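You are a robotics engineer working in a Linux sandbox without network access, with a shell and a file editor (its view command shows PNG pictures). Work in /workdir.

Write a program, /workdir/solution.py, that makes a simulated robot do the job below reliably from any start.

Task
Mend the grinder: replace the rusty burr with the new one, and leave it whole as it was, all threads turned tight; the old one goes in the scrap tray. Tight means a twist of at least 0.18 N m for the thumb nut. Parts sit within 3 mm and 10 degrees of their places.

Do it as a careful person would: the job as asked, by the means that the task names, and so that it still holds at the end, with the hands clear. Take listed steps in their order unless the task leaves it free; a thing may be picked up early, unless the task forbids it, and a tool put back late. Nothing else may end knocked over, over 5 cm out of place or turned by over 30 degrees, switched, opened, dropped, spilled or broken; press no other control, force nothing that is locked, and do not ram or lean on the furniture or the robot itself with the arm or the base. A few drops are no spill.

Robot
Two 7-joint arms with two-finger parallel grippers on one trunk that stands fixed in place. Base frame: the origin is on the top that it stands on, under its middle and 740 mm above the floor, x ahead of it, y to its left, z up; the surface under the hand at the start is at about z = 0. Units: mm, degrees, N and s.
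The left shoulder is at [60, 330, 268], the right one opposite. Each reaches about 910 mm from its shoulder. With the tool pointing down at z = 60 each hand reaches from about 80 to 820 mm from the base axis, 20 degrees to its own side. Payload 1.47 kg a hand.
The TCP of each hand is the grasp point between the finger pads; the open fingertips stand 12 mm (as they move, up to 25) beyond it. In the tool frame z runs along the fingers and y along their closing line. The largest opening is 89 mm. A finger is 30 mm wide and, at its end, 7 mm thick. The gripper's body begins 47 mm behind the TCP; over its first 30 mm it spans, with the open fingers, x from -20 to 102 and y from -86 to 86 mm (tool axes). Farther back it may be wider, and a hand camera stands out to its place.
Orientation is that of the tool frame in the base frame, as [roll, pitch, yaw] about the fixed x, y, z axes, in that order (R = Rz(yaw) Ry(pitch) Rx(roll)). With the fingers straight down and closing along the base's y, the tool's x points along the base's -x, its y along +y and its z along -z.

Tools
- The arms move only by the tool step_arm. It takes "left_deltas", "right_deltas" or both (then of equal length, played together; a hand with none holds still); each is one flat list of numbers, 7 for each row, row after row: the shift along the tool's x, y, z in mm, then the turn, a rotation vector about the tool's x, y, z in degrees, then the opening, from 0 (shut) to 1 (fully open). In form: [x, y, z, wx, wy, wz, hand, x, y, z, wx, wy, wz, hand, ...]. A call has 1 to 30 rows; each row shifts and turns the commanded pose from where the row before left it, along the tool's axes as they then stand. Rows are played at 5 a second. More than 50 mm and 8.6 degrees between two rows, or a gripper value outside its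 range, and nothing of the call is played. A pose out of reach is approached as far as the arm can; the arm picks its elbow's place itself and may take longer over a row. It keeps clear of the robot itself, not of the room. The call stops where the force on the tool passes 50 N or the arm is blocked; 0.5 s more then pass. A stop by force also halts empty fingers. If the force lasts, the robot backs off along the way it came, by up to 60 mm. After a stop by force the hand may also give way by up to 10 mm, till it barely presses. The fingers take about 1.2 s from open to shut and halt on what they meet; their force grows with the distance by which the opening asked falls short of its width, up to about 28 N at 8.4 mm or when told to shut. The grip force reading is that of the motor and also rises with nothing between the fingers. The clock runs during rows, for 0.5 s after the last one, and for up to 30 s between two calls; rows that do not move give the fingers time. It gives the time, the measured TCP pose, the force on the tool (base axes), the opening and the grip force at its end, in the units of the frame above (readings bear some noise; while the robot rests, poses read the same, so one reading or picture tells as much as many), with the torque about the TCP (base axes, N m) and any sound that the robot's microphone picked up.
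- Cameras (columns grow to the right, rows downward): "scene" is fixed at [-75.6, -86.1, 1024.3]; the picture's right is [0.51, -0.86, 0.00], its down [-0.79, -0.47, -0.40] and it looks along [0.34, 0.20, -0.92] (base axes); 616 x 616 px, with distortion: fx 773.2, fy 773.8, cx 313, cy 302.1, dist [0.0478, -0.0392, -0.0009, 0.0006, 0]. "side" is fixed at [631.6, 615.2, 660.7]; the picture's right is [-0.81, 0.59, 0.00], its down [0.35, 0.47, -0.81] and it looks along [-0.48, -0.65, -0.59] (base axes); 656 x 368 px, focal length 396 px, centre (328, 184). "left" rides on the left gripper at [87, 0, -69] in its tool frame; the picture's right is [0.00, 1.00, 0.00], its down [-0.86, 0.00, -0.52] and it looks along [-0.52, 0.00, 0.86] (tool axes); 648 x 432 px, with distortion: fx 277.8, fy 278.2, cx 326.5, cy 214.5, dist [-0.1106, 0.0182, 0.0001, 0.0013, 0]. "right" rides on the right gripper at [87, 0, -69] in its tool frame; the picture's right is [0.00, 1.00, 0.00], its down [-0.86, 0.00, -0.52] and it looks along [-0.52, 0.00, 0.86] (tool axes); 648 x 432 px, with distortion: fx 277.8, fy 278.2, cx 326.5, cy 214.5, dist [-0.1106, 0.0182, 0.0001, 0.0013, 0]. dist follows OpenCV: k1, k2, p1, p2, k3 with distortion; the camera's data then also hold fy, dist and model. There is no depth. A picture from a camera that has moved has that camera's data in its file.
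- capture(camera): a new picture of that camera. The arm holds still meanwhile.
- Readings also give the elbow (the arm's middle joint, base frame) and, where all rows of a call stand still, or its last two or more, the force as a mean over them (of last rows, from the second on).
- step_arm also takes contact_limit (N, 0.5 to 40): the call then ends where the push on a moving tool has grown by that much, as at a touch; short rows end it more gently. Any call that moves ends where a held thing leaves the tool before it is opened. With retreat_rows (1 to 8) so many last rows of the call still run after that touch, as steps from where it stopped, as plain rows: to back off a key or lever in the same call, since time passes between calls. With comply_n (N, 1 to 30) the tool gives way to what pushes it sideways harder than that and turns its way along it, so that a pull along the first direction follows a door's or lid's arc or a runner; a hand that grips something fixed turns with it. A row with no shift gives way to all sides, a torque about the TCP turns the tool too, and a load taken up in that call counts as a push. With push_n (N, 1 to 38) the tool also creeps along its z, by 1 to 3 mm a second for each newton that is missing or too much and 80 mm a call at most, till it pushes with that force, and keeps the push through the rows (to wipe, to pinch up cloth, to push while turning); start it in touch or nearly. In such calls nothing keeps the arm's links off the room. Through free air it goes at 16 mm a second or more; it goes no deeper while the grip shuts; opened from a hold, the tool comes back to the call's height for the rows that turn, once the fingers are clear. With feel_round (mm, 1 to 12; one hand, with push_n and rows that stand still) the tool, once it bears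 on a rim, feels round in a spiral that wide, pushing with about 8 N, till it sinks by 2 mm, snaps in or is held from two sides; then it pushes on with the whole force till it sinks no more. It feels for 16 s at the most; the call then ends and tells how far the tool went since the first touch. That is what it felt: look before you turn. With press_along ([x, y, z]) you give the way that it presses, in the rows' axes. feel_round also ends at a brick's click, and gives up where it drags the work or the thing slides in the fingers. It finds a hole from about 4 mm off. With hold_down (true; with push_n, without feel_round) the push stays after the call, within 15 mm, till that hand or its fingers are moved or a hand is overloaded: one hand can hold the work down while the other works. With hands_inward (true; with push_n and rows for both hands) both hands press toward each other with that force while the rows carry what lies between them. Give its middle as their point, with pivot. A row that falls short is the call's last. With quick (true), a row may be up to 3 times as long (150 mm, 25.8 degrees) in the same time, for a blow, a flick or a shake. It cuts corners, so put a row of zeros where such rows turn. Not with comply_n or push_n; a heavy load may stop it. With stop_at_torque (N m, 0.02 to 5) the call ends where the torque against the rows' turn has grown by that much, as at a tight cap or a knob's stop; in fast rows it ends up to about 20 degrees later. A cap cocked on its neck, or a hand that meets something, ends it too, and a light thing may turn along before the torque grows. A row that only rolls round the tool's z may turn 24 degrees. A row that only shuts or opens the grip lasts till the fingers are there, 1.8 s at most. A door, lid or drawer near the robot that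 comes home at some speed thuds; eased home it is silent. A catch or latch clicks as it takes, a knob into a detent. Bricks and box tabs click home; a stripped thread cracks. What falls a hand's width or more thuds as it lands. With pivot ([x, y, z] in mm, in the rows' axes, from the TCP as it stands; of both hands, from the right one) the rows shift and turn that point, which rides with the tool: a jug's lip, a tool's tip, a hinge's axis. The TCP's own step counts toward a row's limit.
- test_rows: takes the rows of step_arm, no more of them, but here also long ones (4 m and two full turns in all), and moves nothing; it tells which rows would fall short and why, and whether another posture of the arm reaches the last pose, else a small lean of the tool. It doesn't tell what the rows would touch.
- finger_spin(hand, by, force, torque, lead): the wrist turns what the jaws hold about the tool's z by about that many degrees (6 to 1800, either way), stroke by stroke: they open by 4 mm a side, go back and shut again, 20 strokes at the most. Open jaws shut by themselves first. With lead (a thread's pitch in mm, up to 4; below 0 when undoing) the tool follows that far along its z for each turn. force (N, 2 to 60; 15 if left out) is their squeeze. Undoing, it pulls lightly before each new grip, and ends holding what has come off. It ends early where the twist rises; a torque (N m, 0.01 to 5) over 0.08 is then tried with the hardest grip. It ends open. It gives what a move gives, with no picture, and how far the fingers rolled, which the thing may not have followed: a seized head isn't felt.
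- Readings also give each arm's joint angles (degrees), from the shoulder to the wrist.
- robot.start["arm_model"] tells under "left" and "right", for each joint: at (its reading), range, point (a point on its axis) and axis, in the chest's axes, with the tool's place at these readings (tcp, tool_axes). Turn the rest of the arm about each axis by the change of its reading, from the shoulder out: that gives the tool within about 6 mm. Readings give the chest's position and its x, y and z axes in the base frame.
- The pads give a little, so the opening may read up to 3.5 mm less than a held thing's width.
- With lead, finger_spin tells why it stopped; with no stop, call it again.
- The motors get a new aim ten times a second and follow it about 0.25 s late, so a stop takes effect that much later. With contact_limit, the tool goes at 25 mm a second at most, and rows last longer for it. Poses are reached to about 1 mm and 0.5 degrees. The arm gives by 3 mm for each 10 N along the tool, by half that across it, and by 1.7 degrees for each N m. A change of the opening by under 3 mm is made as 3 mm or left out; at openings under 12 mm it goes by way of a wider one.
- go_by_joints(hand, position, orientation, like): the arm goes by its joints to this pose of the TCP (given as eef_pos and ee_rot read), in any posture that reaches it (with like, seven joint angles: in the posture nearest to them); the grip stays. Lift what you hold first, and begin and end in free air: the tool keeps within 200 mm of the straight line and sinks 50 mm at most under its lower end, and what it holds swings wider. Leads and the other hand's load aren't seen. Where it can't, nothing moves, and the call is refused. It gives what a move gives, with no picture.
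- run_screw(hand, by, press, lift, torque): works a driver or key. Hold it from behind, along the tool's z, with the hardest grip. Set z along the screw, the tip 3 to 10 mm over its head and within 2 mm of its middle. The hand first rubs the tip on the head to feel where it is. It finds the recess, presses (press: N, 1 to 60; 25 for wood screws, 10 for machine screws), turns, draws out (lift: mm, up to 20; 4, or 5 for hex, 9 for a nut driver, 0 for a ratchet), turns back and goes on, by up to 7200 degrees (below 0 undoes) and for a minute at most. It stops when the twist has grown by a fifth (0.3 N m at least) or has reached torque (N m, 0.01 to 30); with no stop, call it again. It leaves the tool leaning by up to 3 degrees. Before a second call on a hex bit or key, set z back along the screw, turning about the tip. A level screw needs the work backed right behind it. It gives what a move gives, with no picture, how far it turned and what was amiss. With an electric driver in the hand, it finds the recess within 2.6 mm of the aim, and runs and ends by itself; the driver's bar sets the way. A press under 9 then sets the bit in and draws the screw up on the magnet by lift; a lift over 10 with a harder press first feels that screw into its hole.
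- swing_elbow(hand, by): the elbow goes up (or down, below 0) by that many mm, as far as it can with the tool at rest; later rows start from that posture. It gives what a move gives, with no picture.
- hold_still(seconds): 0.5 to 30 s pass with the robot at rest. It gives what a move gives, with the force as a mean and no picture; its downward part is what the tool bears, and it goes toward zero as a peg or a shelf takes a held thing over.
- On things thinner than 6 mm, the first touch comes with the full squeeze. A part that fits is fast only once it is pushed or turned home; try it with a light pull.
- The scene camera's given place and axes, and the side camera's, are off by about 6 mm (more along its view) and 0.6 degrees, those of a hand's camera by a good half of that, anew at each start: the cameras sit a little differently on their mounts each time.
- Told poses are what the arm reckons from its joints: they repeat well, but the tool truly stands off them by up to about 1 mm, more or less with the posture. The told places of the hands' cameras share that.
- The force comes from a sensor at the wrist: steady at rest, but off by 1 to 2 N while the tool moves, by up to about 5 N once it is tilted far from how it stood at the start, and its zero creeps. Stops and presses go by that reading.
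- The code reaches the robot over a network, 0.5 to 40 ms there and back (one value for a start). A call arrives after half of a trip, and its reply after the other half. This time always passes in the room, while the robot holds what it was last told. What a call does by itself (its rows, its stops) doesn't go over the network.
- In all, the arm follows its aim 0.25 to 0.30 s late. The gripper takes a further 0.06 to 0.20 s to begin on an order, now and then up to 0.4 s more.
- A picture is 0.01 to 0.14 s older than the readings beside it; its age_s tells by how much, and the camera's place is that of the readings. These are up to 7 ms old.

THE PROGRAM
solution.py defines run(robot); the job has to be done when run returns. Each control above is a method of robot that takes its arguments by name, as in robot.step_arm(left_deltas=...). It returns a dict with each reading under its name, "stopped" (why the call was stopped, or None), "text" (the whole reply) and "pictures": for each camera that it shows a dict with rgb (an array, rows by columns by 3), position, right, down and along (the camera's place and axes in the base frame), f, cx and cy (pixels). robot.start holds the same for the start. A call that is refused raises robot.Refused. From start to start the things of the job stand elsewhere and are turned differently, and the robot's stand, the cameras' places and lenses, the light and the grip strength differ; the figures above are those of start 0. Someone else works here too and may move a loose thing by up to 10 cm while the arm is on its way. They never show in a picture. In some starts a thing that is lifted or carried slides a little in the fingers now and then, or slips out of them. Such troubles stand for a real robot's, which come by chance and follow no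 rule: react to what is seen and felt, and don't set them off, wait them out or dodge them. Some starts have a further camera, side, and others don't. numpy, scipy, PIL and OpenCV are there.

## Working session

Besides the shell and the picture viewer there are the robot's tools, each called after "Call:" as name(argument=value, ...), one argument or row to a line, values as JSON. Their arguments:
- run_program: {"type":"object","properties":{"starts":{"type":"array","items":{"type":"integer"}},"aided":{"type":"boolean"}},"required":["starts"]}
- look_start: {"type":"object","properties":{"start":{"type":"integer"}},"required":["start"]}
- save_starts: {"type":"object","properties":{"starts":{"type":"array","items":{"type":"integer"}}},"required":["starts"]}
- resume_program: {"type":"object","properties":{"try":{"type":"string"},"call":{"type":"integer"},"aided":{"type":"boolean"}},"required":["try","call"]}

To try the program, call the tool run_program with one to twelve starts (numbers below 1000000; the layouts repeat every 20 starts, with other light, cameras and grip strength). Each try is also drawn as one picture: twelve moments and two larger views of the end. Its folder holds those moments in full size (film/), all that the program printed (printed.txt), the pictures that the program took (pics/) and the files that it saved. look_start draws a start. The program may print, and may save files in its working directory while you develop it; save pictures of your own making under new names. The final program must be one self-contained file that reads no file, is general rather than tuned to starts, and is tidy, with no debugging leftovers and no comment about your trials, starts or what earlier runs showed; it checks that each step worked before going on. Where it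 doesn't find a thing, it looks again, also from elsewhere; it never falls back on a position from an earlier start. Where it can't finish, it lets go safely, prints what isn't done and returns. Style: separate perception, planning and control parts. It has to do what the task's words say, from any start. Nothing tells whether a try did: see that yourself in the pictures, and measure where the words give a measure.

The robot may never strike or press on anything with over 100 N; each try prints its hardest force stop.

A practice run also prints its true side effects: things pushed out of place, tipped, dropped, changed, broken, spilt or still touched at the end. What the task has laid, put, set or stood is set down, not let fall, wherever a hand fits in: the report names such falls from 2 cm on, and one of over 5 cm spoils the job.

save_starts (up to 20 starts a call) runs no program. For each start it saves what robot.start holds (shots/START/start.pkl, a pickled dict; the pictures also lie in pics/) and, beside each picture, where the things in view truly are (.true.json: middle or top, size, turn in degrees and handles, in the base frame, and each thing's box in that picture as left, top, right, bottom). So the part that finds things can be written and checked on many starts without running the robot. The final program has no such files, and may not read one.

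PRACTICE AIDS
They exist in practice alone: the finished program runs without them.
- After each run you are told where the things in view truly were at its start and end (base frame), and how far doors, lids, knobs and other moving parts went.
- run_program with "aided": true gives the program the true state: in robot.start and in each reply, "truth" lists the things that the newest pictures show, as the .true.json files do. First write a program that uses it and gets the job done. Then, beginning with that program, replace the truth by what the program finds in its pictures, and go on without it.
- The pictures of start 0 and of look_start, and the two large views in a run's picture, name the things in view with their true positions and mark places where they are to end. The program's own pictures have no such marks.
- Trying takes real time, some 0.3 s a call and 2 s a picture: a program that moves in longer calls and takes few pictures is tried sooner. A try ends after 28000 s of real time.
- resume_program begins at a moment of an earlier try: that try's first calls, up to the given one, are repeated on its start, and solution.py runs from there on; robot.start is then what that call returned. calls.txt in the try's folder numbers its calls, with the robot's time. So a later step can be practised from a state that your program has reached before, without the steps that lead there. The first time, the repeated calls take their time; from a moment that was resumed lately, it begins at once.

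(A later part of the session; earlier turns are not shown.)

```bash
        return pose if Evidence(picture, hidden, 1).judge(part.shape, pose) > 0.4 else None
E
cat > src/n1.py <<'E'


# ---------------------------------------------------------------------------- planning

DOWN = np.diag([-1.0, 1.0, -1.0])
REACH = (230, 700)  # from the shoulder
MAX_TWIST, MAX_LEAN = 160, 58
STANDOFF = 45  # how far before a grasp the hand stops to look


def pointing_down(at, yaw):
    return frame(at, turn(UP, yaw) @ DOWN)


def swing(start, end):
    """The rotation vector that takes one direction to another by the shortest way."""
    return unit(np.cross(start, end)) * math.degrees(math.acos(np.clip(start @ end, -1, 1)))


def yaw_of(tool):
    return bearing(turn(swing(tool[:3, 2], -UP), 1.0) @ -tool[:3, 0])


def lean_of(tool):
    return 180 - tilt_of(tool)


def backed(tool, distance=STANDOFF):
    return tool @ frame(-distance * UP)


def between(start, end, shift=45.0, angle=8.0):
    """Poses along the straight way after start, in steps no longer than these."""
    motion = end[:3, 3] - start[:3, 3]
    rotation = Rotation.from_matrix(start[:3, :3].T @ end[:3, :3]).as_rotvec(degrees=True)
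    count = math.ceil(max(norm(motion) / shift, norm(rotation) / angle, 1))
    return [frame(start[:3, 3] + motion * k / count, start[:3, :3] @ turn(rotation, k / count)) for k in range(1, count + 1)]


class Terrain:
    """The heights of everything on the table but one part, widened by a margin."""

    CELL = 2.5

    def __init__(self, world, margin, but=None):
        self.heights = swell(world.heights(self.CELL, but), margin / self.CELL)

    def rise(self, poses, points):
        """How far each pose has to be raised for its points to be clear; below 0 if they are so."""
        poses = np.float32(poses)
        placed = np.float32(points) @ poses[:, :3, :3].transpose(0, 2, 1) + poses[:, None, :3, 3]
        return (self.heights[World.index(placed, self.CELL, self.heights.shape)] - placed[..., 2]).max(1)


class Stance:
    """Tool poses as one arm sees them: radius and bearing from its shoulder, twist of the wrist, and lean."""

    def __init__(self, shoulder):
        self.shoulder = np.array([shoulder[0], shoulder[1], 0.0])

    def radius(self, point):
        return norm((point - self.shoulder)[..., :2], axis=-1)

    def twist(self, tool):
        return wrap(yaw_of(tool) - bearing(tool[:3, 3] - self.shoulder) - 180)

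    def twisted(self, at, twist):
        return pointing_down(at, twist + bearing(at - self.shoulder) + 180)

    def within(self, tool):
        return REACH[0] <= self.radius(backed(tool, 125)[:3, 3]) <= REACH[1] and abs(self.twist(tool)) <= MAX_TWIST

    def encode(self, tool):
        at = tool[:3, 3]
        return np.array([self.radius(at), bearing(at - self.shoulder), self.twist(tool), *swing(-UP, tool[:3, 2])[:2]])

    def decode(self, code):
        tool = self.twisted(self.shoulder + code[0] * heading(code[1]), code[2])
        return frame(tool[:3, 3], turn([*code[3:], 0], 1.0) @ tool[:3, :3])

    def tracks(self, start, goal):
        """Level ways from start to goal that turn the tool on the way, first, last, or in mid reach."""
        a, b = self.encode(start), self.encode(goal)
        middle = [440, 0.4 * (a[1] + b[1])]
        for stops in ([], [[*a[:2], *b[2:]]], [[*b[:2], *a[2:]]], [[*middle, a[2], 0, 0], [*middle, b[2], 0, 0]]):
            codes, track = np.array([a, *stops, b]), [self.decode(a)]
            for p, q in zip(codes, codes[1:]):
                count = 1 + int(max(gap(self.decode(p), self.decode(q)) / 36, norm([(q - p)[1:3].sum(), *(q - p)[3:]]) / 7.8))
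                track += [self.decode(p + (q - p) * k / count) for k in range(1, count + 1)]
            yield track

    def routes(self, start, goal, points, terrain, low):
        """Ways over the terrain: as low as is safe, or else level with the higher end."""
        ends = start[2, 3], goal[2, 3]
        for track in self.tracks(start, goal):
            need = ndimage.maximum_filter1d(terrain.rise(track, points), 3) + (12 if low else 25)
            need = np.maximum(need, min(ends) if low else max(ends))
            need[[0, -1]] = np.maximum(need[[0, -1]], ends)
            heights = np.minimum(np.maximum.accumulate(need), np.maximum.accumulate(need[::-1])[::-1])
            if gap(start, goal) < 8 and len(track) < 3:
                stops = [start, goal]
            else:
                stops = [start] + [shifted(pose, z * UP) for pose, z in zip(track, heights)] + [goal]
            yield [pose for a, b in zip(stops, stops[1:]) if abs(a - b).max() > 1e-3 for pose in between(a, b, angle=8.4)]


@dataclass
class Grasp:
    hold: np.ndarray  # the tool in the part's frame
    width: float

    @property
    def opening(self):
        return round(self.width + 17)

    def load(self, part):
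        """Points all over the hand and the part in it, in the tool frame."""
        return np.vstack([hand_points(self.opening), apply(inv(self.hold), part.shape.skin[:300])])


def working_grasps(part):
    step = {0: 45, 90: 90, 360: 180}[part.period]
    return [Grasp(pointing_down(part.grip * UP, yaw), part.width) for yaw in range(0, 360, step)]


@lru_cache(maxsize=None)
def leaning_grasps(part):
    """Grasps across the part's necks from all sides, except where the hand would meet the part elsewhere."""
    grasps = []
    for (middle, width), yaw, pitch in product(part.necks, range(0, 360, 15), range(-176, 181, 8)):
        hold = backed(frame(middle, turn(UP, yaw) @ turn(LEFT, pitch) @ DOWN), FINGERTIP - 7)
        x, y, z = apply(inv(hold), part.shape.skin[:800]).T
        beside = (abs(x) < 16) & (abs(y) > width / 2 + 1.5) & (abs(y) < width / 2 + 32) & (z < FINGERTIP + 1)
        if not beside.any() and z.min() > -40:
            grasps.append(Grasp(hold, width))
    return grasps


def poise(part, grasp):
    """How the grasp can set the part down: (0, tool) upright or (1, tool) lying, with its middle over the origin."""
    back = -grasp.hold[:3, 2]
    side = unit(back * (1, 1, 0))
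    rests = [(0, UP, spare) for spare in np.linspace(0, part.topple, 3)]
    for roll, pitch in part.rests[:2 if part.period == 360 else 1] if part is not LID else ():
        up = (turn(LEFT, pitch) @ turn(AHEAD, roll))[2]
        rests += [(1, up if roll else up[2] * UP + norm(up[:2]) * side, spare) for spare in (0, 15)]
    for stage, up, spare in rests:
        towards = swing(up, back)
        up = turn(unit(towards), min(spare, norm(towards))) @ up
        pose = frame(axes=turn(swing(up, UP), 1.0))
        pose[:3, 3] = -apply(pose, part.shape.middle) * (1, 1, 0) - UP * (apply(pose, part.shape.skin[:3000])[:, 2].min() - 0.5)
        tool = pose @ grasp.hold
        hand = apply(tool, hand_points(grasp.opening))
        dip = max(0, np.max(np.where(hand_points(grasp.opening)[:, 2] > -30, 1, 10) - hand[:, 2]))
        if lean_of(tool) <= MAX_LEAN and dip <= 6:
            return stage, shifted(tool, dip * UP)
    return None


@dataclass
class Plan:
    grasp: Grasp
    goal: str
    route: list  # to the standoff before the grasp


class Planner:
    """Chooses grasps, places and routes for one arm; reaches tells whether the arm can follow a path."""

    def __init__(self, world, stance, reaches):
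        self.world, self.stance, self.reaches = world, stance, reaches

    def route(self, start, goal, part=None, grasp=None, before=(), after=()):
        """A path between two tool poses that the arm can follow between two other paths, or None."""
        terrain = Terrain(self.world, 22, but=part)
        points = grasp.load(part) if grasp else hand_points(OPENING)
        for path in self.stance.routes(start, goal, points, terrain, low=grasp is not None):
            if self.reaches([*before, *path, *after]):
                return path
        return None

    def viewpoints(self, start, point, height, earlier=()):
        """Tool poses above the point, those first that see it freely and from a new side."""
        outward = unit((point - self.stance.shoulder) * (1, 1, 0))
        radius, grinder = self.stance.radius(point), self.world.poses.get(BODY)
        at = point + height * UP + outward * (np.clip(radius, 260, 640) - radius)
        tools = [self.stance.twisted(at + shift, twist) for twist in range(-150, 151, 25)
                 for shift in (0 * UP, -70 * outward if radius > 330 else 70 * outward)]
        rises = np.maximum(Terrain(self.world, 15).rise(tools, hand_points(OPENING)) + 20, 0)
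        rated = []
        for tool, rise in zip(tools, rises):
            tool = shifted(tool, rise * UP)
            apart = min([100] + [abs(wrap(yaw_of(tool) - yaw_of(other))) for other in earlier])
            hidden = grinder is not None and point[2] < 70 and self.world.grinder().shape.hides(
                apply(inv(grinder), point[None]), apply(inv(grinder) @ tool, np.array([87, 0, -69])))[0]
            turning = abs(self.stance.twist(tool) - self.stance.twist(start))
            rated.append((turning / 5 - apart + rise / 2 + 200 * hidden + 0.6 * norm((tool[:3, 3] - at)[:2]), tool))
        return [tool for _, tool in sorted(rated, key=lambda r: r[0])]

    def spots(self, part, grasp, start):
        """Tool poses that set the part down on free table, the best first."""
        stage, tool = poise(part, grasp)
        free = np.uint8(self.world.heights(5, but=part) < 1)
        room = 5 * cv2.distanceTransform(free, cv2.DIST_L2, 5)
        places = self.world.places(self.world.poses[BODY][:3, 3], 480, 20)
        radius = self.stance.radius(places)
        cost = (norm(places - self.world.poses[BODY][:3, 3], axis=1) + norm((places - start[:3, 3])[:, :2], axis=1) / 2
                + 3 * np.maximum(abs(radius - 450) - 110, 0)
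                + 10 * np.maximum(45 + part.shape.size / 3 - room[World.index(places, 5, room.shape)], 0))
        options = [(cost[k], frame(places[k], turn(UP, yaw)) @ tool) for k in np.argsort(cost)[:120] for yaw in range(0, 360, 30)]
        options = [(cost, pose) for cost, pose in options if self.stance.within(pose)]
        if not options:
            return []
        poses = np.array([pose for _, pose in options])
        outline = apply(inv(grasp.hold), part.shape.skin[:100]) @ poses[:, :3, :3].transpose(0, 2, 1) + poses[:, None, :3, 3]
        cramped = np.maximum(45 - room[World.index(outline, 5, room.shape)].min(1), 0)
        rises = [Terrain(self.world, margin, but=part).rise(poses, grasp.load(part)) for margin in (10, 30)]
        twists = np.array([self.stance.twist(pose) for pose in poses])
        costs = (np.array([cost for cost, _ in options]) + 10 * cramped + 100 * (rises[1] > 1)
                 + abs(twists - self.stance.twist(start)) / 5 + np.maximum(abs(twists) - 110, 0))
        return self.varied(poses[k] for k in np.argsort(costs) if rises[0][k] <= 1)

    @staticmethod
    def varied(tools):
        chosen = []
        for tool in islice(tools, 600):
            if all(gap(tool, other) > 90 or abs(wrap(yaw_of(tool) - yaw_of(other))) > 50 for other in chosen):
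                chosen.append(tool)
        return chosen

    def tray_spots(self, part, grasp, start):
        tray, tool = self.world.poses[TRAY], poise(part, grasp)[1]
        offsets = np.array(list(product((0, -15, 15, -30, 30), (0, -15, 15), [TRAY_FLOOR])))
        tools = [tray @ frame(offset, turn(UP, yaw)) @ tool for offset in offsets for yaw in range(0, 360, 30)]
        rises = Terrain(self.world, 8, but=part).rise(tools, grasp.load(part))
        tools = [tool for tool, rise in zip(tools, rises) if rise <= 2 and self.stance.within(tool)]
        return self.varied(sorted(tools, key=lambda t: gap(t @ inv(grasp.hold), tray) + abs(self.stance.twist(t) - self.stance.twist(start)) / 8))

    def seats(self, part, grasp, start):
        """Tool poses that seat the part in the grinder; the lid, if it can, as it was."""
        yaws = range(0, 360, part.period or 45)
        tools = [(self.world.seat(part) @ frame(axes=turn(UP, yaw)) @ grasp.hold, yaw) for yaw in yaws]
        costs = [abs(self.stance.twist(tool) - self.stance.twist(start)) + 2 * max(0, abs(self.stance.twist(tool)) - 110)
                 + 400 * (part is LID and yaw != 0) for tool, yaw in tools]
        return [tools[k][0] for k in np.argsort(costs) if self.stance.within(tools[k][0])]

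    def delivery(self, part, grasp, goal, start, before=(), tries=8):
        """The path that carries the part to just above its goal, and the tool pose there; or None."""
        targets = {'aside': self.spots, 'tray': self.tray_spots, 'seat': self.seats}[goal](part, grasp, start)
        for target in targets[:tries]:
            above = shifted(target, UP * (SPINDLE_TIP + 12 - part.seat if goal == 'seat' else 20))
            path = self.route(start, above, part, grasp, before, [target])
            if path is not None:
                return path, target
        return None

    def clear_grasps(self, part, grasps):
        """Those grasps that the hand has room for, raised a little off the table if need be, with a cost for lack of room."""
        pose, result = self.world.poses[part], []
        tight, roomy = Terrain(self.world, 2.5, but=part), Terrain(self.world, 15, but=part)
        for grasp in grasps:
            tool, points = pose @ grasp.hold, hand_points(grasp.opening)
            if lean_of(tool) > MAX_LEAN or not self.stance.within(tool):
                continue
            rise = tight.rise([tool, backed(tool, 15), backed(tool, 30), backed(tool)], points).max()
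            rise = max(0, rise + 1.5, tight.rise([tool], points[points[:, 2] < -30])[0] + 8)
            if rise <= 5:
                tool = shifted(tool, rise * UP)
                result.append((60 * (roomy.rise([tool], points)[0] > 0) + 5 * rise, Grasp(inv(pose) @ tool, grasp.width)))
        return result

    def first_feasible(self, part, options, start, tries):
        """The cheapest of the options (cost, grasp, goal) that the arm can both take and deliver."""
        tried = []
        for _, grasp, goal in sorted(options, key=lambda option: option[0]):
            tool = self.world.poses[part] @ grasp.hold
            if len(tried) >= tries or any(len(between(tool, other, 30, 14)) == 1 for other in tried):
                continue
            tried.append(tool)
            route = self.route(start, backed(tool), after=[tool])
            if route is not None and self.delivery(part, grasp, goal, tool, [*route, tool], tries=4):
                return Plan(grasp, goal, route)
        return None

    def plan(self, part, goal, start):
        """Takes the part to its goal if one grasp can, else to a better pose on free table."""
        pose, twist = self.world.poses[part], self.stance.twist
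        options = []
        if tilt_of(pose) < 10:
            for cost, grasp in self.clear_grasps(part, working_grasps(part)):
                cost += abs(twist(pose @ grasp.hold) - twist(start)) / 4 + max(0, abs(twist(pose @ grasp.hold)) - 110)
                if part is LID and goal == 'seat':
                    cost += max(0, abs(twist(self.world.seat(part) @ grasp.hold)) - 130) * 10
                options.append((cost, grasp, goal))
        plan = self.first_feasible(part, options, start, 8)
        if plan:
            return plan
        options = []
        for cost, grasp in self.clear_grasps(part, leaning_grasps(part)):
            if ending := poise(part, grasp):
                stage, tool = ending
                leans = lean_of(pose @ grasp.hold), lean_of(tool)
                cost += max(leans) + sum(leans) / 4 + 2 * tilt_of(tool @ inv(grasp.hold)) * (stage == 0)
                cost += 2 * abs(90 - math.degrees(math.acos((pose @ grasp.hold)[2, 1])))
                options.append((cost + 300 * stage * (goal != 'tray'), grasp, 'tray' if goal == 'tray' else 'aside'))
        return self.first_feasible(part, options, start, 30)
E
cat > src/c1.py <<'E'


# ---------------------------------------------------------------------------- control

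class Mishap(Exception):
    """A step went wrong in a way that a new attempt may mend."""


class Stuck(Exception):
    """The job cannot be finished."""


class Arm:
    """One arm: keeps track of its commanded pose and turns paths into rows."""

    def __init__(self, robot, side):
        self.robot, self.side = robot, side
        self.stance = Stance(robot.start['arm_model'][side]['point'][0])
        self.mount, self.calibrated = Mount((3, 3, 6, 0.3, 0.3, 0.3)), False
        self.opening, self.held_width = FULL_OPENING, None
        self.note(robot.start)
        self.aim = self.pose

    def note(self, reply):
        def reading(name):
            return np.array(reply[f'{self.side}_{name}'], float)

        self.pose = frame(reading('eef_pos'), Rotation.from_euler('xyz', reading('ee_rot'), degrees=True).as_matrix())
        self.width, self.force, self.torque = float(reading('grip_width')), reading('wrist_force'), reading('ft_torque')
        return reply

    def rows(self, path):
        rows = []
        for a, b in zip([self.aim, *path], path):
            step = inv(a) @ b
            rows += [*step[:3, 3], *Rotation.from_matrix(step[:3, :3]).as_rotvec(degrees=True), self.opening / FULL_OPENING]
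        return {f'{self.side}_deltas': [round(float(value), 4) for value in rows]}

    def reaches(self, path):
        if not path:
            return True
        stride = math.ceil(len(path) / 30)
        try:
            return not re.search(r'\(row \d+:', self.robot.test_rows(**self.rows(path[::-stride][::-1]))['text'])
        except self.robot.Refused:
            return False

    def follow(self, path, **limits):
        """Plays the path. Tells whether it ran to its end, rather than to one of the limits asked for."""
        for first in range(0, len(path), 30):
            piece = path[first:first + 30]
            reply = self.note(self.robot.step_arm(**self.rows(piece), **limits))
            why = reply['stopped'] or ('out of reach' if 'out of reach' in reply['text'] else '')
            if "row's line" in why:
                self.aim = shifted(piece[-1], UP * (self.pose[2, 3] - piece[-1][2, 3]))
            else:
                self.aim = self.pose if why or 'push_n' in limits else piece[-1]
            if self.held_width and (self.width < self.held_width - 5 or 'left the tool' in why):
                self.held_width = None
                raise Mishap('it slipped from the fingers')
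            if why and 'asked' not in why and 'push_n' not in limits:
                raise Mishap(f'the arm was stopped ({why})')
            if why:
                return False
        return True

    def line(self, goal, shift=45.0, **limits):
        return self.follow(between(self.aim, goal, shift), **limits)

    def level(self, height, shift=45.0, **limits):
        return self.line(shifted(self.aim, UP * (height - self.aim[2, 3])), shift, **limits)

    def settle(self, goal):
        """Brings the measured pose to the goal, in free air."""
        for _ in range(3):
            if gap(self.pose, goal) < 0.5 and abs(self.pose - goal).max() < 1.5 and len(between(self.pose, goal, 2, 0.8)) == 1:
                break
            self.aim = self.pose
            self.line(goal)
        self.aim = goal

    def roll(self, angle, rise=0.0, step=24.0, **limits):
        """Turns about the tool's z: clockwise from above for angles over 0."""
        count = math.ceil(abs(angle) / step - 1e-6)
        return self.follow([shifted(self.aim @ frame(axes=turn(UP, angle * k / count)), UP * rise * k / count)
                            for k in range(1, count + 1)], **limits)

    def press(self, force, feel):
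        self.follow([self.aim] * 2, push_n=force, feel_round=feel)

    def open(self, opening=OPENING):
        self.held_width = None
        if opening != self.opening:
            self.opening = opening
            self.follow([self.aim])

    def close(self, width):
        self.opening = 0
        self.follow([self.aim])
        if not width - 4.5 < self.width < width + 5:
            raise Mishap(f'the fingers closed to {self.width:.0f} mm instead of {width:.0f}')
        self.held_width = self.width

    def picture(self):
        shot = self.robot.capture(camera=self.side)['pictures'][self.side]
        return Picture(shot, self.mount, self.pose, self.width)

    def go_aside(self, idle):
        """Goes high up on its own side; an idle arm also turns its shoulder away from the work."""
        at = np.array([370, math.copysign(560, self.stance.shoulder[1]), 400.0])
        goal = self.stance.twisted(at, 0)
        like = [85, -45, -70, 100, -40, 110, 0] if idle else [-36, -10, 0, 100, 0, 100, 0]
        try:
            self.note(self.robot.go_by_joints(hand=self.side, position=at.tolist(), like=like,
                                              orientation=[180, 0, float(wrap(yaw_of(goal) + 180))]))
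        except self.robot.Refused:
            return False
        self.aim = self.pose
        return gap(self.pose, goal) < 30


class Job:
    TIGHT = 0.3  # N m, with a margin for the torque sensor
    SURE = 0.5  # the rating from which several close views are believed

    def __init__(self, robot):
        self.robot, self.world = robot, World()
        self.arm, self.idle = Arm(robot, 'right'), Arm(robot, 'left')
        self.scene_mount = Mount((6, 6, 10, 0.6, 0.6, 0.6))
        self.held = None  # the part in the fingers and its grasp
        self.last_seen = {}

    @property
    def planner(self):
        return Planner(self.world, self.arm.stance, self.arm.reaches)

    # ---- looking

    def scene(self):
        return Picture(self.robot.capture(camera='scene')['pictures']['scene'], self.scene_mount)

    def travel(self, goals):
        """Takes the empty hand to the first of the poses that it can reach."""
        for goal in goals:
            path = self.planner.route(self.arm.aim, goal)
            if path is not None:
                self.arm.follow(path)
                return True
        return False

    def look_at(self, point, height, count=1):
        """Pictures of the point from as many sides."""
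        pictures, earlier = [], []
        for _ in range(count):
            if self.travel(self.planner.viewpoints(self.arm.aim, point, height, earlier)[:12]):
                earlier.append(self.arm.aim)
                pictures.append(self.arm.picture())
        return pictures

    def survey(self):
        """Pictures of the whole table: from high above several parts of it, and by the scene camera."""
        stance = self.arm.stance
        inward = -math.copysign(1, stance.shoulder[1])
        for radius, angle, twist in ((430, 50, 0), (560, 72, 0), (430, 50, 120), (430, 20, -120), (380, -10, 0)):
            at = stance.shoulder + radius * heading(inward * angle) + 400 * UP
            if self.travel([stance.twisted(at, twist), stance.twisted(at, twist / 2)]):
                picture = self.arm.picture()
                self.world.carve(picture)
                yield picture
        yield self.scene()

    def get_ready(self):
        arms = self.arm, self.idle
        if not all([arm.go_aside(idle=arm is self.idle) for arm in arms[::-1]]):
            self.idle.go_aside(idle=True)
        self.arm.open()
        scene = self.scene()
        self.world.carve(scene)
        self.find_grinder(scene)
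        if min(arms, key=lambda arm: abs(arm.stance.radius(self.world.poses[BODY][:3, 3]) - 450)) is not self.arm:
            self.swap_arms()
        pictures = [scene, *islice(self.survey(), 1), *self.calibrate()]
        fit(self.world.grinder().shape, self.world.poses[BODY], [(scene, scene.hidden())], [0.01] * 6, 20, self.scene_mount)
        for part in (TRAY, NEW_BURR):
            self.spot(part, pictures)
        for picture in pictures[1:]:
            self.world.carve(picture)

    def find_grinder(self, scene):
        whole = grinder_with(COVER)
        places = grid(np.arange(60, 640, 8), np.arange(-560, 560, 8), [0]).reshape(-1, 3)
        for picture in chain([scene], self.survey()):
            for rating, pose in search(whole, picture, picture.hidden(), places, resting_poses(whole))[:1]:
                if rating > 0.45:
                    self.world.poses[BODY] = pose
                    self.world.poses.update({part: self.world.seat(part) for part in (OLD_BURR, *COVER)})
                    self.world.carve(picture)
                    return
        raise Stuck('the grinder is not to be seen')

    def calibrate(self):
        """Finds the hand camera's true mount, and the grinder's exact pose, from views all round it."""
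        world, whole = self.world, self.world.grinder()
        pictures = self.look_at(world.poses[BODY][:3, 3] + 100 * UP, 150, 4)
        if len(pictures) < 2:
            raise Stuck('the hand cannot get above the grinder')
        views, pose = [(picture, picture.hidden()) for picture in pictures], world.poses[BODY]
        first = not self.idle.calibrated
        if first:
            places = grid(*[np.arange(-48, 49, 4)] * 2, [0]).reshape(-1, 3)
            found = [sighting for view in views[:2] for sighting in search(whole, *view, places, [pose])]
            pose = max(found + [(0, pose)], key=lambda s: s[0])[1]
        for start in (10, 3):
            pose = fit(whole.shape, pose, views, np.array([10, 10, 0.01, 0.01, 0.01, 5]) * (1 if first else 0.05), start, self.arm.mount)
        if np.mean([Evidence(*view, 1).judge(whole.shape, pose) for view in views]) < 0.4:
            raise Stuck('the grinder does not look as expected from close by')
        if first:
            world.place_grinder(pose)
        self.arm.calibrated = True
        return pictures

    def spot(self, part, pictures):
        """Notes roughly where an upright loose thing is, if the pictures agree on it."""
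        centre = self.world.poses[BODY][:3, 3]
        found = [s for picture in pictures for s in self.world.sightings(part, picture, centre, 520, True)[:2]]
        votes = [sum(rating for rating, other in found if gap(pose, other) < 20 and rating > 0.35) for _, pose in found]
        if votes and max(votes) > 0.6:
            self.world.poses[part] = max(zip(votes, found), key=lambda v: v[0] + v[1][0])[1][1]

    def swap_arms(self):
        self.arm.open()
        self.arm.line(pointing_down(self.arm.aim[:3, 3] * (1, 1, 0) + 380 * UP, yaw_of(self.arm.aim)))
        if not self.arm.go_aside(idle=True):
            raise Stuck('the arm cannot make way for the other')
        self.arm, self.idle = self.idle, self.arm
        self.arm.go_aside(idle=False)
        self.arm.open()

    def examine(self, part, guess):
        """Looks closely at a guess from several sides, and notes the part's pose if it is there."""
        middle = apply(guess, part.shape.middle)
        pictures = self.look_at(middle, 70 + part.shape.size / 2, 3)
        guesses = [pose for picture in pictures for _, pose in self.world.sightings(part, picture, middle, 45)[:3]]
        if guesses:
            rating, pose = self.world.reconcile(part, pictures, guesses)
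            if rating > self.SURE:
                self.world.poses[part] = pose
        return part in self.world.poses

    def find(self, part):
        """Looks for the part round where it last was, then all over the table."""
        world = self.world
        near = self.last_seen.get(part, world.poses[BODY])
        point = near[:3, 3] * (1, 1, 0)
        if gap(near, world.poses[BODY]) < 60:
            point = point + 100 * UP
        rejected, on_spindle = [], (0, None)
        for count, picture in enumerate(chain(self.look_at(point, 260 - point[2]), self.survey())):
            if count == 0 and point[2] and part.seat:
                on_spindle = world.sighting_on_spindle(part, picture)
                if on_spindle[0] > 0.42:
                    break
            for rating, pose in world.sightings(part, picture, point, 250 if count == 0 else 600)[:2]:
                if rating > 0.45 and all(gap(pose, other) > 30 for other in rejected):
                    if self.examine(part, pose):
                        return
                    rejected.append(pose)
        if on_spindle[0] < 0.15:
            raise Mishap('it is not to be seen')
        world.poses[part] = on_spindle[1]

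    def forget(self, part, near=None):
        pose = self.world.poses.pop(part, None)
        if near is not None or pose is not None:
            self.last_seen[part] = pose if near is None else near

    # ---- taking and putting

    def pick(self, part, plan):
        """Looks at the part from the standoff, again if it is still moving, and grasps it."""
        world, arm, grasp = self.world, self.arm, plan.grasp
        arm.follow(plan.route)
        arm.open(grasp.opening)
        if not world.on_spindle(world.poses[part]):
            believed, pose = world.poses[part], world.confirm(part, arm.picture())
            if pose is None:
                raise Mishap('it is not where it was')
            world.poses[part] = pose
            if gap(pose, believed) > 4 or not same_pose(part, pose, believed, 8, 8) or len(between(pose, believed, 45, 10)) > 1:
                return False
        tool = world.poses[part] @ grasp.hold
        arm.line(backed(tool, 30))
        arm.settle(backed(tool, 30))
        if not arm.line(tool, 5, contact_limit=6) and norm((arm.pose - tool)[:3, 3]) > 4:
            raise Mishap('the fingers met something')
        arm.close(grasp.width)
        off = (inv(tool) @ arm.pose)[0, 3]
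        self.held = part, Grasp(grasp.hold @ frame(off * AHEAD), grasp.width)
        return True

    def lift_off_spindle(self, part):
        height = self.arm.aim[2, 3] + SPINDLE_TIP + 12 - self.world.poses[part][2, 3]
        self.arm.level(max(height, self.arm.aim[2, 3] + 5), 12)

    def carry(self, goal):
        part, grasp = self.held
        delivery = self.planner.delivery(part, grasp, goal, self.arm.aim)
        if delivery is None:
            raise Mishap('there is no way to its place')
        self.arm.follow(delivery[0])
        return delivery[1]

    def let_go(self, target, retreat=STANDOFF):
        part, grasp = self.held
        self.arm.open(grasp.opening)
        self.held, self.world.poses[part] = None, target @ inv(grasp.hold)
        self.arm.line(backed(self.arm.aim, retreat), 15)
        self.arm.open()

    def set_down(self, goal):
        part, grasp = self.held
        target = self.carry(goal)
        for _ in range(3 if goal == 'tray' else 0):
            picture, believed = self.arm.picture(), self.world.poses[TRAY]
            for rating, pose in self.world.sightings(TRAY, picture, believed[:3, 3], 130)[:1]:
                self.world.poses[TRAY] = pose if rating > 0.3 else believed
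            if gap(self.world.poses[TRAY], believed) < 8:
                break
            target = self.carry(goal)
        self.arm.level(target[2, 3] - 8, 2.5, contact_limit=3)
        self.let_go(target)
        self.world.poses[part] = settled(part, self.world.poses[part])
        pose = self.world.confirm(part, self.arm.picture())
        if pose is None or not same_pose(part, pose, self.world.poses[part], 15, 25):
            raise Mishap('it did not stay where it was set down')
        self.world.poses[part] = pose

    def insert(self):
        """Lowers the held part over the spindle, feeling for the way where it catches."""
        (part, grasp), arm = self.held, self.arm
        target = self.carry('seat')
        arm.settle(arm.aim)
        for attempt in range(5):
            arm.level(target[2, 3] - 6, 4, contact_limit=5)
            if arm.pose[2, 3] < target[2, 3] + 5.5:
                break
            if attempt % 2 and part.period:
                arm.follow([arm.aim @ frame(axes=turn(UP, a)) for a in (4, 8, 12, 4, -4, -8, -12, -4, 0)], push_n=4)
            else:
                arm.press(5, 3 + attempt / 2)
        else:
            arm.level(target[2, 3] + SPINDLE_TIP + 12 - part.seat, 12)
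            self.set_down('aside')
            raise Mishap('it did not go home')
        self.let_go(target, 250 - target[2, 3])
        self.world.poses[part] = self.world.seat(part)
        if part in COVER:
            rating, pose = self.world.sighting_on_spindle(part, arm.picture())
            if rating < 0.33 or pose[2, 3] > part.seat + 7:
                raise Mishap('it does not look seated')

    # ---- the thumb nut

    def stroke(self):
        """The twists between which the hand can turn above the spindle."""
        arm = self.arm
        at, limits = self.world.seat(NUT)[:3, 3] + NUT.grip * UP, []
        now = arm.stance.twist(arm.aim)
        for sign in (-1, 1):
            ends = [t for t in range(150 * sign, round(now), -10 * sign)
                    if arm.reaches([arm.stance.twisted(at, w) for w in np.linspace(now, t + 12 * sign, 24)])][:1]
            limits.append(ends[0] if ends else now)
        span = (limits[1] - limits[0]) // 45 * 45
        if span < 45:
            raise Stuck('the wrist has no room to turn the nut')
        return limits[0], limits[0] + span

    def turn_to(self, twist):
        """Turns the hand about the spindle, and centres it there."""
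        arm = self.arm
        arm.roll(arm.stance.twist(arm.aim) - twist)
        arm.settle(arm.stance.twisted(np.array([*self.world.poses[BODY][:2, 3], arm.aim[2, 3]]), twist))

    def on_thread(self):
        """Pulls lightly at the held nut."""
        height, force = self.arm.aim[2, 3], self.arm.force[2]
        self.arm.level(height + 4)
        caught = self.arm.force[2] < force - 3.5
        if caught:
            self.arm.level(height)
        return caught

    def unscrew(self):
        arm, (low, high) = self.arm, self.stroke()
        opening = self.held[1].opening - 5
        for _ in range(int(4000 / (high - low))):
            arm.open(opening)
            self.turn_to(low)
            arm.close(NUT.width)
            arm.roll(low - high, rise=(high - low) / 360 * PITCH)
            if not self.on_thread() and arm.level(arm.aim[2, 3] + 10, 3, contact_limit=7):
                return
        raise Stuck('the thumb nut does not come off')

    def start_thread(self, low, high):
        """Feels the nut onto the spindle's tip and turns it till the thread has caught."""
        arm = self.arm
        for _ in range(4):
            self.turn_to(high)
            arm.level(SPINDLE_TIP + 4 + NUT.grip, 4, contact_limit=4)
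            arm.press(6, 5)
            arm.level(arm.aim[2, 3] - 0.3)
            arm.roll(high - low, rise=(low - high) / 360 * PITCH, stop_at_torque=0.25)
            if self.on_thread():
                return
            arm.level(SPINDLE_TIP + 12 + NUT.grip)
        self.set_down('aside')
        raise Mishap('its thread did not catch')

    def tighten(self, low, zero):
        """One stroke, in small steps wherever the nut resists. Tells whether it is tight."""
        arm, careful = self.arm, 0
        while (room := arm.stance.twist(arm.aim) - low) > 3:
            if careful:
                arm.roll(3)
            elif arm.roll(room, rise=-room / 360 * PITCH, step=12, stop_at_torque=0.15):
                return False
            else:
                careful = 8
            twist = arm.torque[2] - zero
            if twist >= self.TIGHT:
                return True
            careful = 8 if twist > 0.1 else careful - 1
        return False

    def screw_on(self):
        arm, opening = self.arm, self.held[1].opening - 5
        target = self.carry('seat')
        low, high = self.stroke()
        self.start_thread(low, high)
        for _ in range(int(4000 / (high - low))):
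            arm.open(opening)
            arm.level(target[2, 3] + 1)
            self.turn_to(high)
            zero = arm.torque[2]
            arm.close(NUT.width)
            if self.tighten(low, zero):
                break
        else:
            self.let_go(target, 60)
            raise Stuck('the thumb nut does not get tight')
        self.let_go(target, 60)
        self.world.poses[NUT] = self.world.seat(NUT)

    # ---- the job

    def arrived(self, part, goal):
        pose = self.world.poses[part]
        return {'aside': not self.world.over_grinder(part, pose), 'tray': self.world.in_tray(part, pose), 'seat': False}[goal]

    def attempt(self, part, goal):
        """Takes one step towards getting the part to its goal. Tells whether it is there."""
        for thing in (part, TRAY) if goal == 'tray' else (part,):
            if thing not in self.world.poses:
                self.find(thing)
        if self.arrived(part, goal):
            return True
        plan = self.planner.plan(part, goal, self.arm.aim)
        if plan is None:
            raise Mishap('the hand cannot get at it')
        if not self.pick(part, plan):
            return False
        if self.world.on_spindle(self.world.poses[part]):
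            if part is NUT:
                self.unscrew()
            self.lift_off_spindle(part)
        if plan.goal != 'seat':
            self.set_down(plan.goal)
            return self.arrived(part, goal)
        if part is NUT:
            self.screw_on()
        else:
            self.insert()
        return True

    def free_hand(self):
        """Sets down what is still held, opens the fingers and draws them clear."""
        arm = self.arm
        if self.held and arm.held_width:
            try:
                self.lift_off_spindle(self.held[0]) if gap(arm.aim, self.world.poses[BODY]) < 15 else None
                self.set_down('aside')
                return
            except Mishap:
                if arm.held_width:
                    arm.level(FINGERTIP, 4, contact_limit=4)
        if self.held:
            self.forget(self.held[0], near=arm.pose @ inv(self.held[1].hold))
        self.held = None
        arm.open()
        arm.line(backed(arm.aim, 30), 10)

    def bring(self, part, goal):
        for _ in range(14):
            try:
                if self.attempt(part, goal):
                    return
            except Mishap as mishap:
                print(f'{part.name}: {mishap}')
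                self.forget(part) if not self.held else None
                self.free_hand()
        raise Stuck(f'the {part.name} cannot be brought to its place')

    def steps(self):
        return ([(f'take the {part.name} off', part, 'aside') for part in COVER[::-1]]
                + [('put the rusty burr in the scrap tray', OLD_BURR, 'tray')]
                + [(f'fit the {part.name}', part, 'seat') for part in (NEW_BURR, *COVER)])

    def run(self):
        steps = self.steps()
        try:
            self.get_ready()
            while steps:
                self.bring(*steps[0][1:])
                steps.pop(0)
            print('Done: the new burr is in, the thumb nut is tight and the rusty burr is in the scrap tray.')
        except (Stuck, Mishap, self.robot.Refused) as trouble:
            print(f'Stopped: {trouble}. Not done: {"; ".join(step[0] for step in steps)}.')
        self.withdraw()

    def withdraw(self):
        try:
            self.free_hand()
            self.arm.level(max(330, self.arm.aim[2, 3]))
        except (Mishap, self.robot.Refused) as trouble:
            print(f'The hand could not be drawn clear: {trouble}.')


def run(robot):
    Job(robot).run()
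E
python - <<'E'
s=open('/workdir/src/g1.py').read().replace('import islice, product','import chain, islice, product'); open('/workdir/src/g1.py','w').write(s)
s=open('/workdir/src/p1.py').read()
s+='''

def settled(part, pose):
    """Where a part that is let go in this pose comes to rest."""
    if tilt_of(pose) > 35:
        return pose
    upright = frame(pose[:3, 3], turn(swing(pose[:3, 2], UP), 1.0) @ pose[:3, :3])
    return shifted(upright, UP * (apply(pose, part.shape.skin)[:, 2].min() - 0.5 - pose[2, 3]))
'''
open('/workdir/src/p1.py','w').write(s)
E
cat > dev/tail.py <<'E'


# ======== dev only
import pickle, time, traceback
_log=open('log.txt','w'); _n=[0]; _T={}; _J=[None]
_NAMES={'thumb nut':NUT,'grinder crank':CRANK,'hopper lid':LID,'rusty burr':OLD_BURR,'new burr':NEW_BURR}
def L(*a): print('%6.1f'%_t[0],*a,file=_log,flush=True)
_t=[0.]
def P(p): return '[%.1f %.1f %.1f y%.0f t%.0f]'%(*p[:3,3],bearing(p[:,0]),tilt_of(p))
def Q(p): return '[%.1f %.1f %.1f y%.0f l%.0f]'%(*p[:3,3],yaw_of(p),lean_of(p))
def _s(v):
    if isinstance(v,np.ndarray): return P(v) if v.shape==(4,4) else str(v.round(1))
    if isinstance(v,Part): return v.name
    if isinstance(v,(float,np.floating)): return '%.2f'%v
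    if isinstance(v,Plan): return 'Plan(%s hold%s n%d)'%(v.goal,Q(v.grasp.hold),len(v.route))
    if isinstance(v,(list,tuple)): return '('+' '.join(_s(x) for x in v[:3])+')'
    if isinstance(v,Picture): return 'pic%d'%getattr(v,'n',-1)
    return str(v)[:60]
def _trace(cls,name):
    f=getattr(cls,name)
    def g(self,*a,**k):
        t0=time.process_time()
        try: r=f(self,*a,**k)
        except Exception as e: L(name,*map(_s,a),'RAISED',repr(e)); raise
        L(name,*map(_s,a),'->',_s(r),'cpu%.1f'%(time.process_time()-t0)); return r
    setattr(cls,name,g)
for _c,_ns in ((World,'sightings sighting_on_spindle reconcile confirm place_grinder'),(Planner,'plan'),(Job,'find examine pick carry set_down insert stroke unscrew start_thread tighten on_thread calibrate spot swap_arms free_hand')):
    for _m in _ns.split():
        if hasattr(_c,_m): _trace(_c,_m)
_follow=Arm.follow
def _f2(self,path,**k):
    try: return _follow(self,path,**k)
    finally: L('   f%d'%len(path),k or '',Q(self.pose),'err',(self.pose-path[-1])[:3,3].round(1) if path else '','F',self.force,'Tz',self.torque[2],'w',self.width,(_J[0].robot.last.get('stopped') or '')[:70],_J[0].robot.inhand(self))
Arm.follow=_f2
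_pinit=Picture.__init__
def _p2(self,shot,mount,tool=None,opening=0):
    _pinit(self,shot,mount,tool,opening); _n[0]+=1; self.n=_n[0]
    if _J[0]: pickle.dump(dict(shot=shot,mount=mount.pose,tool=tool,opening=opening,truth=dict(_T),poses={p.name:v for p,v in _J[0].world.poses.items()},solid=np.packbits(_J[0].world.solid)),open('p%03d.pkl'%_n[0],'wb'))
    L('picture',_n[0])
Picture.__init__=_p2
class _Robot:
    def __init__(s,r): s.r=r; s.start=r.start; s.Refused=r.Refused; s.last={}; s.tests=0; s.up(r.start)
    def up(s,rep):
        _t[0]=rep.get('t',_t[0])
        for t in rep.get('truth') or []: _T[t['name']]={**_T.get(t['name'],{}),**t}
        if 'heard' in rep.get('text',''): L('HEARD',re.findall('heard.*',rep['text']))
    def inhand(s,arm):
        j=_J[0]
        if not j.held or not _T: return ''
        part,g=j.held; t=[_T.get(n) for n,p in _NAMES.items() if p is part][0]
        return t and 'true-believed %s tilt %s yaw %s'%((np.array(t['centre'])-apply(arm.pose@inv(g.hold),part.shape.middle)).round(1),t['tilt'],t['yaw'])
    def __getattr__(s,n):
        def call(**k):
            rep=getattr(s.r,n)(**k); s.up(rep)
            if n=='test_rows':
                s.tests+=1; m=re.search(r'.{0,60}\(row \d+:.{0,110}',rep['text'])
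                if m: L('      test:',m.group(0))
            else: s.last=rep
            if n=='go_by_joints': L(n,k['hand'],rep['stopped'])
            return rep
        return call
def run(robot):
    t0=time.time(); r=_Robot(robot); j=_J[0]=Job(r)
    try: MAIN(j)
    except Exception: L(traceback.format_exc()); print(traceback.format_exc()[-900:])
    print('t %.0f real %.0f cpu %.0f pics %d tests %d'%(_t[0],time.time()-t0,time.process_time(),_n[0],r.tests))
def MAIN(j): j.run()
E
cat > dev/build.sh <<'E'
cd /workdir; cat src/g1.py src/s1.py src/m1.py src/p1.py src/p2.py src/n1.py src/c1.py "$@" > solution.py; python -c "import solution" && wc -l solution.py
E
sed -i "s/'g1 s1 m1 p1'/'g1 s1 m1 p1 p2 n1 c1'/" dev/lib.py; bash dev/build.sh dev/tail.py
```

```text
1552 solution.py
```

Call:
run_program(
  starts=[0],
  aided=true,
)

```text
start 0: the program ran to its end; ended at 209 s after 441 calls; force stops 0; side effects: none; picture: runs/024_start0/film.png
truly, at the start (base frame, mm): new burr middle [150.0, -14.0, 28.0], turned 39.0 degrees; hopper lid middle [270.0, 120.0, 132.0], turned -90.0 degrees; grinder crank middle [270.0, 79.0, 170.0], turned -90.0 degrees; thumb nut middle [270.0, 120.0, 174.0], turned -90.0 degrees; scrap tray top [251.0, -123.0, 4.0], turned 88.0 degrees; grounds drawer middle [255.0, 120.0, 24.0], slid to 0.0 (shut 0.0, open 60.0); grinder leaflet middle [534.0, 61.0, 133.0], turned -101.0 degrees
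truly, at the end (base frame, mm): new burr middle [150.0, -14.0, 28.0], turned 39.0 degrees; hopper lid middle [30.0, 160.0, 18.0], turned -120.0 degrees; grinder crank middle [192.0, 259.0, 20.0], turned -119.0 degrees; thumb nut middle [132.0, 120.0, 10.0], turned -165.0 degrees; scrap tray top [251.0, -123.0, 4.0], turned 88.0 degrees; grounds drawer middle [255.0, 120.0, 24.0], slid to 0.0 (shut 0.0, open 60.0); scrap tray middle [251.0, -123.0, 14.0], turned 88.0 degrees
truly, parts that move: grounds drawer slides from 0 (shut) to 60 (open) mm: 0 at the start, 0 to 0 on the way, 0 at the end
lid: it did not stay where it was set down
lid: it is not to be seen
lid: it is not to be seen
lid: it is not to be seen
Stopped: the arm was stopped (out of reach). Not done: take the lid off; put the rusty burr in the scrap tray; fit the new burr; fit the lid; fit the crank; fit the thumb nut.
The hand could not be drawn clear: the arm was stopped (out of reach).
t 209 real 301 cpu 21 pics 12 tests 316
```

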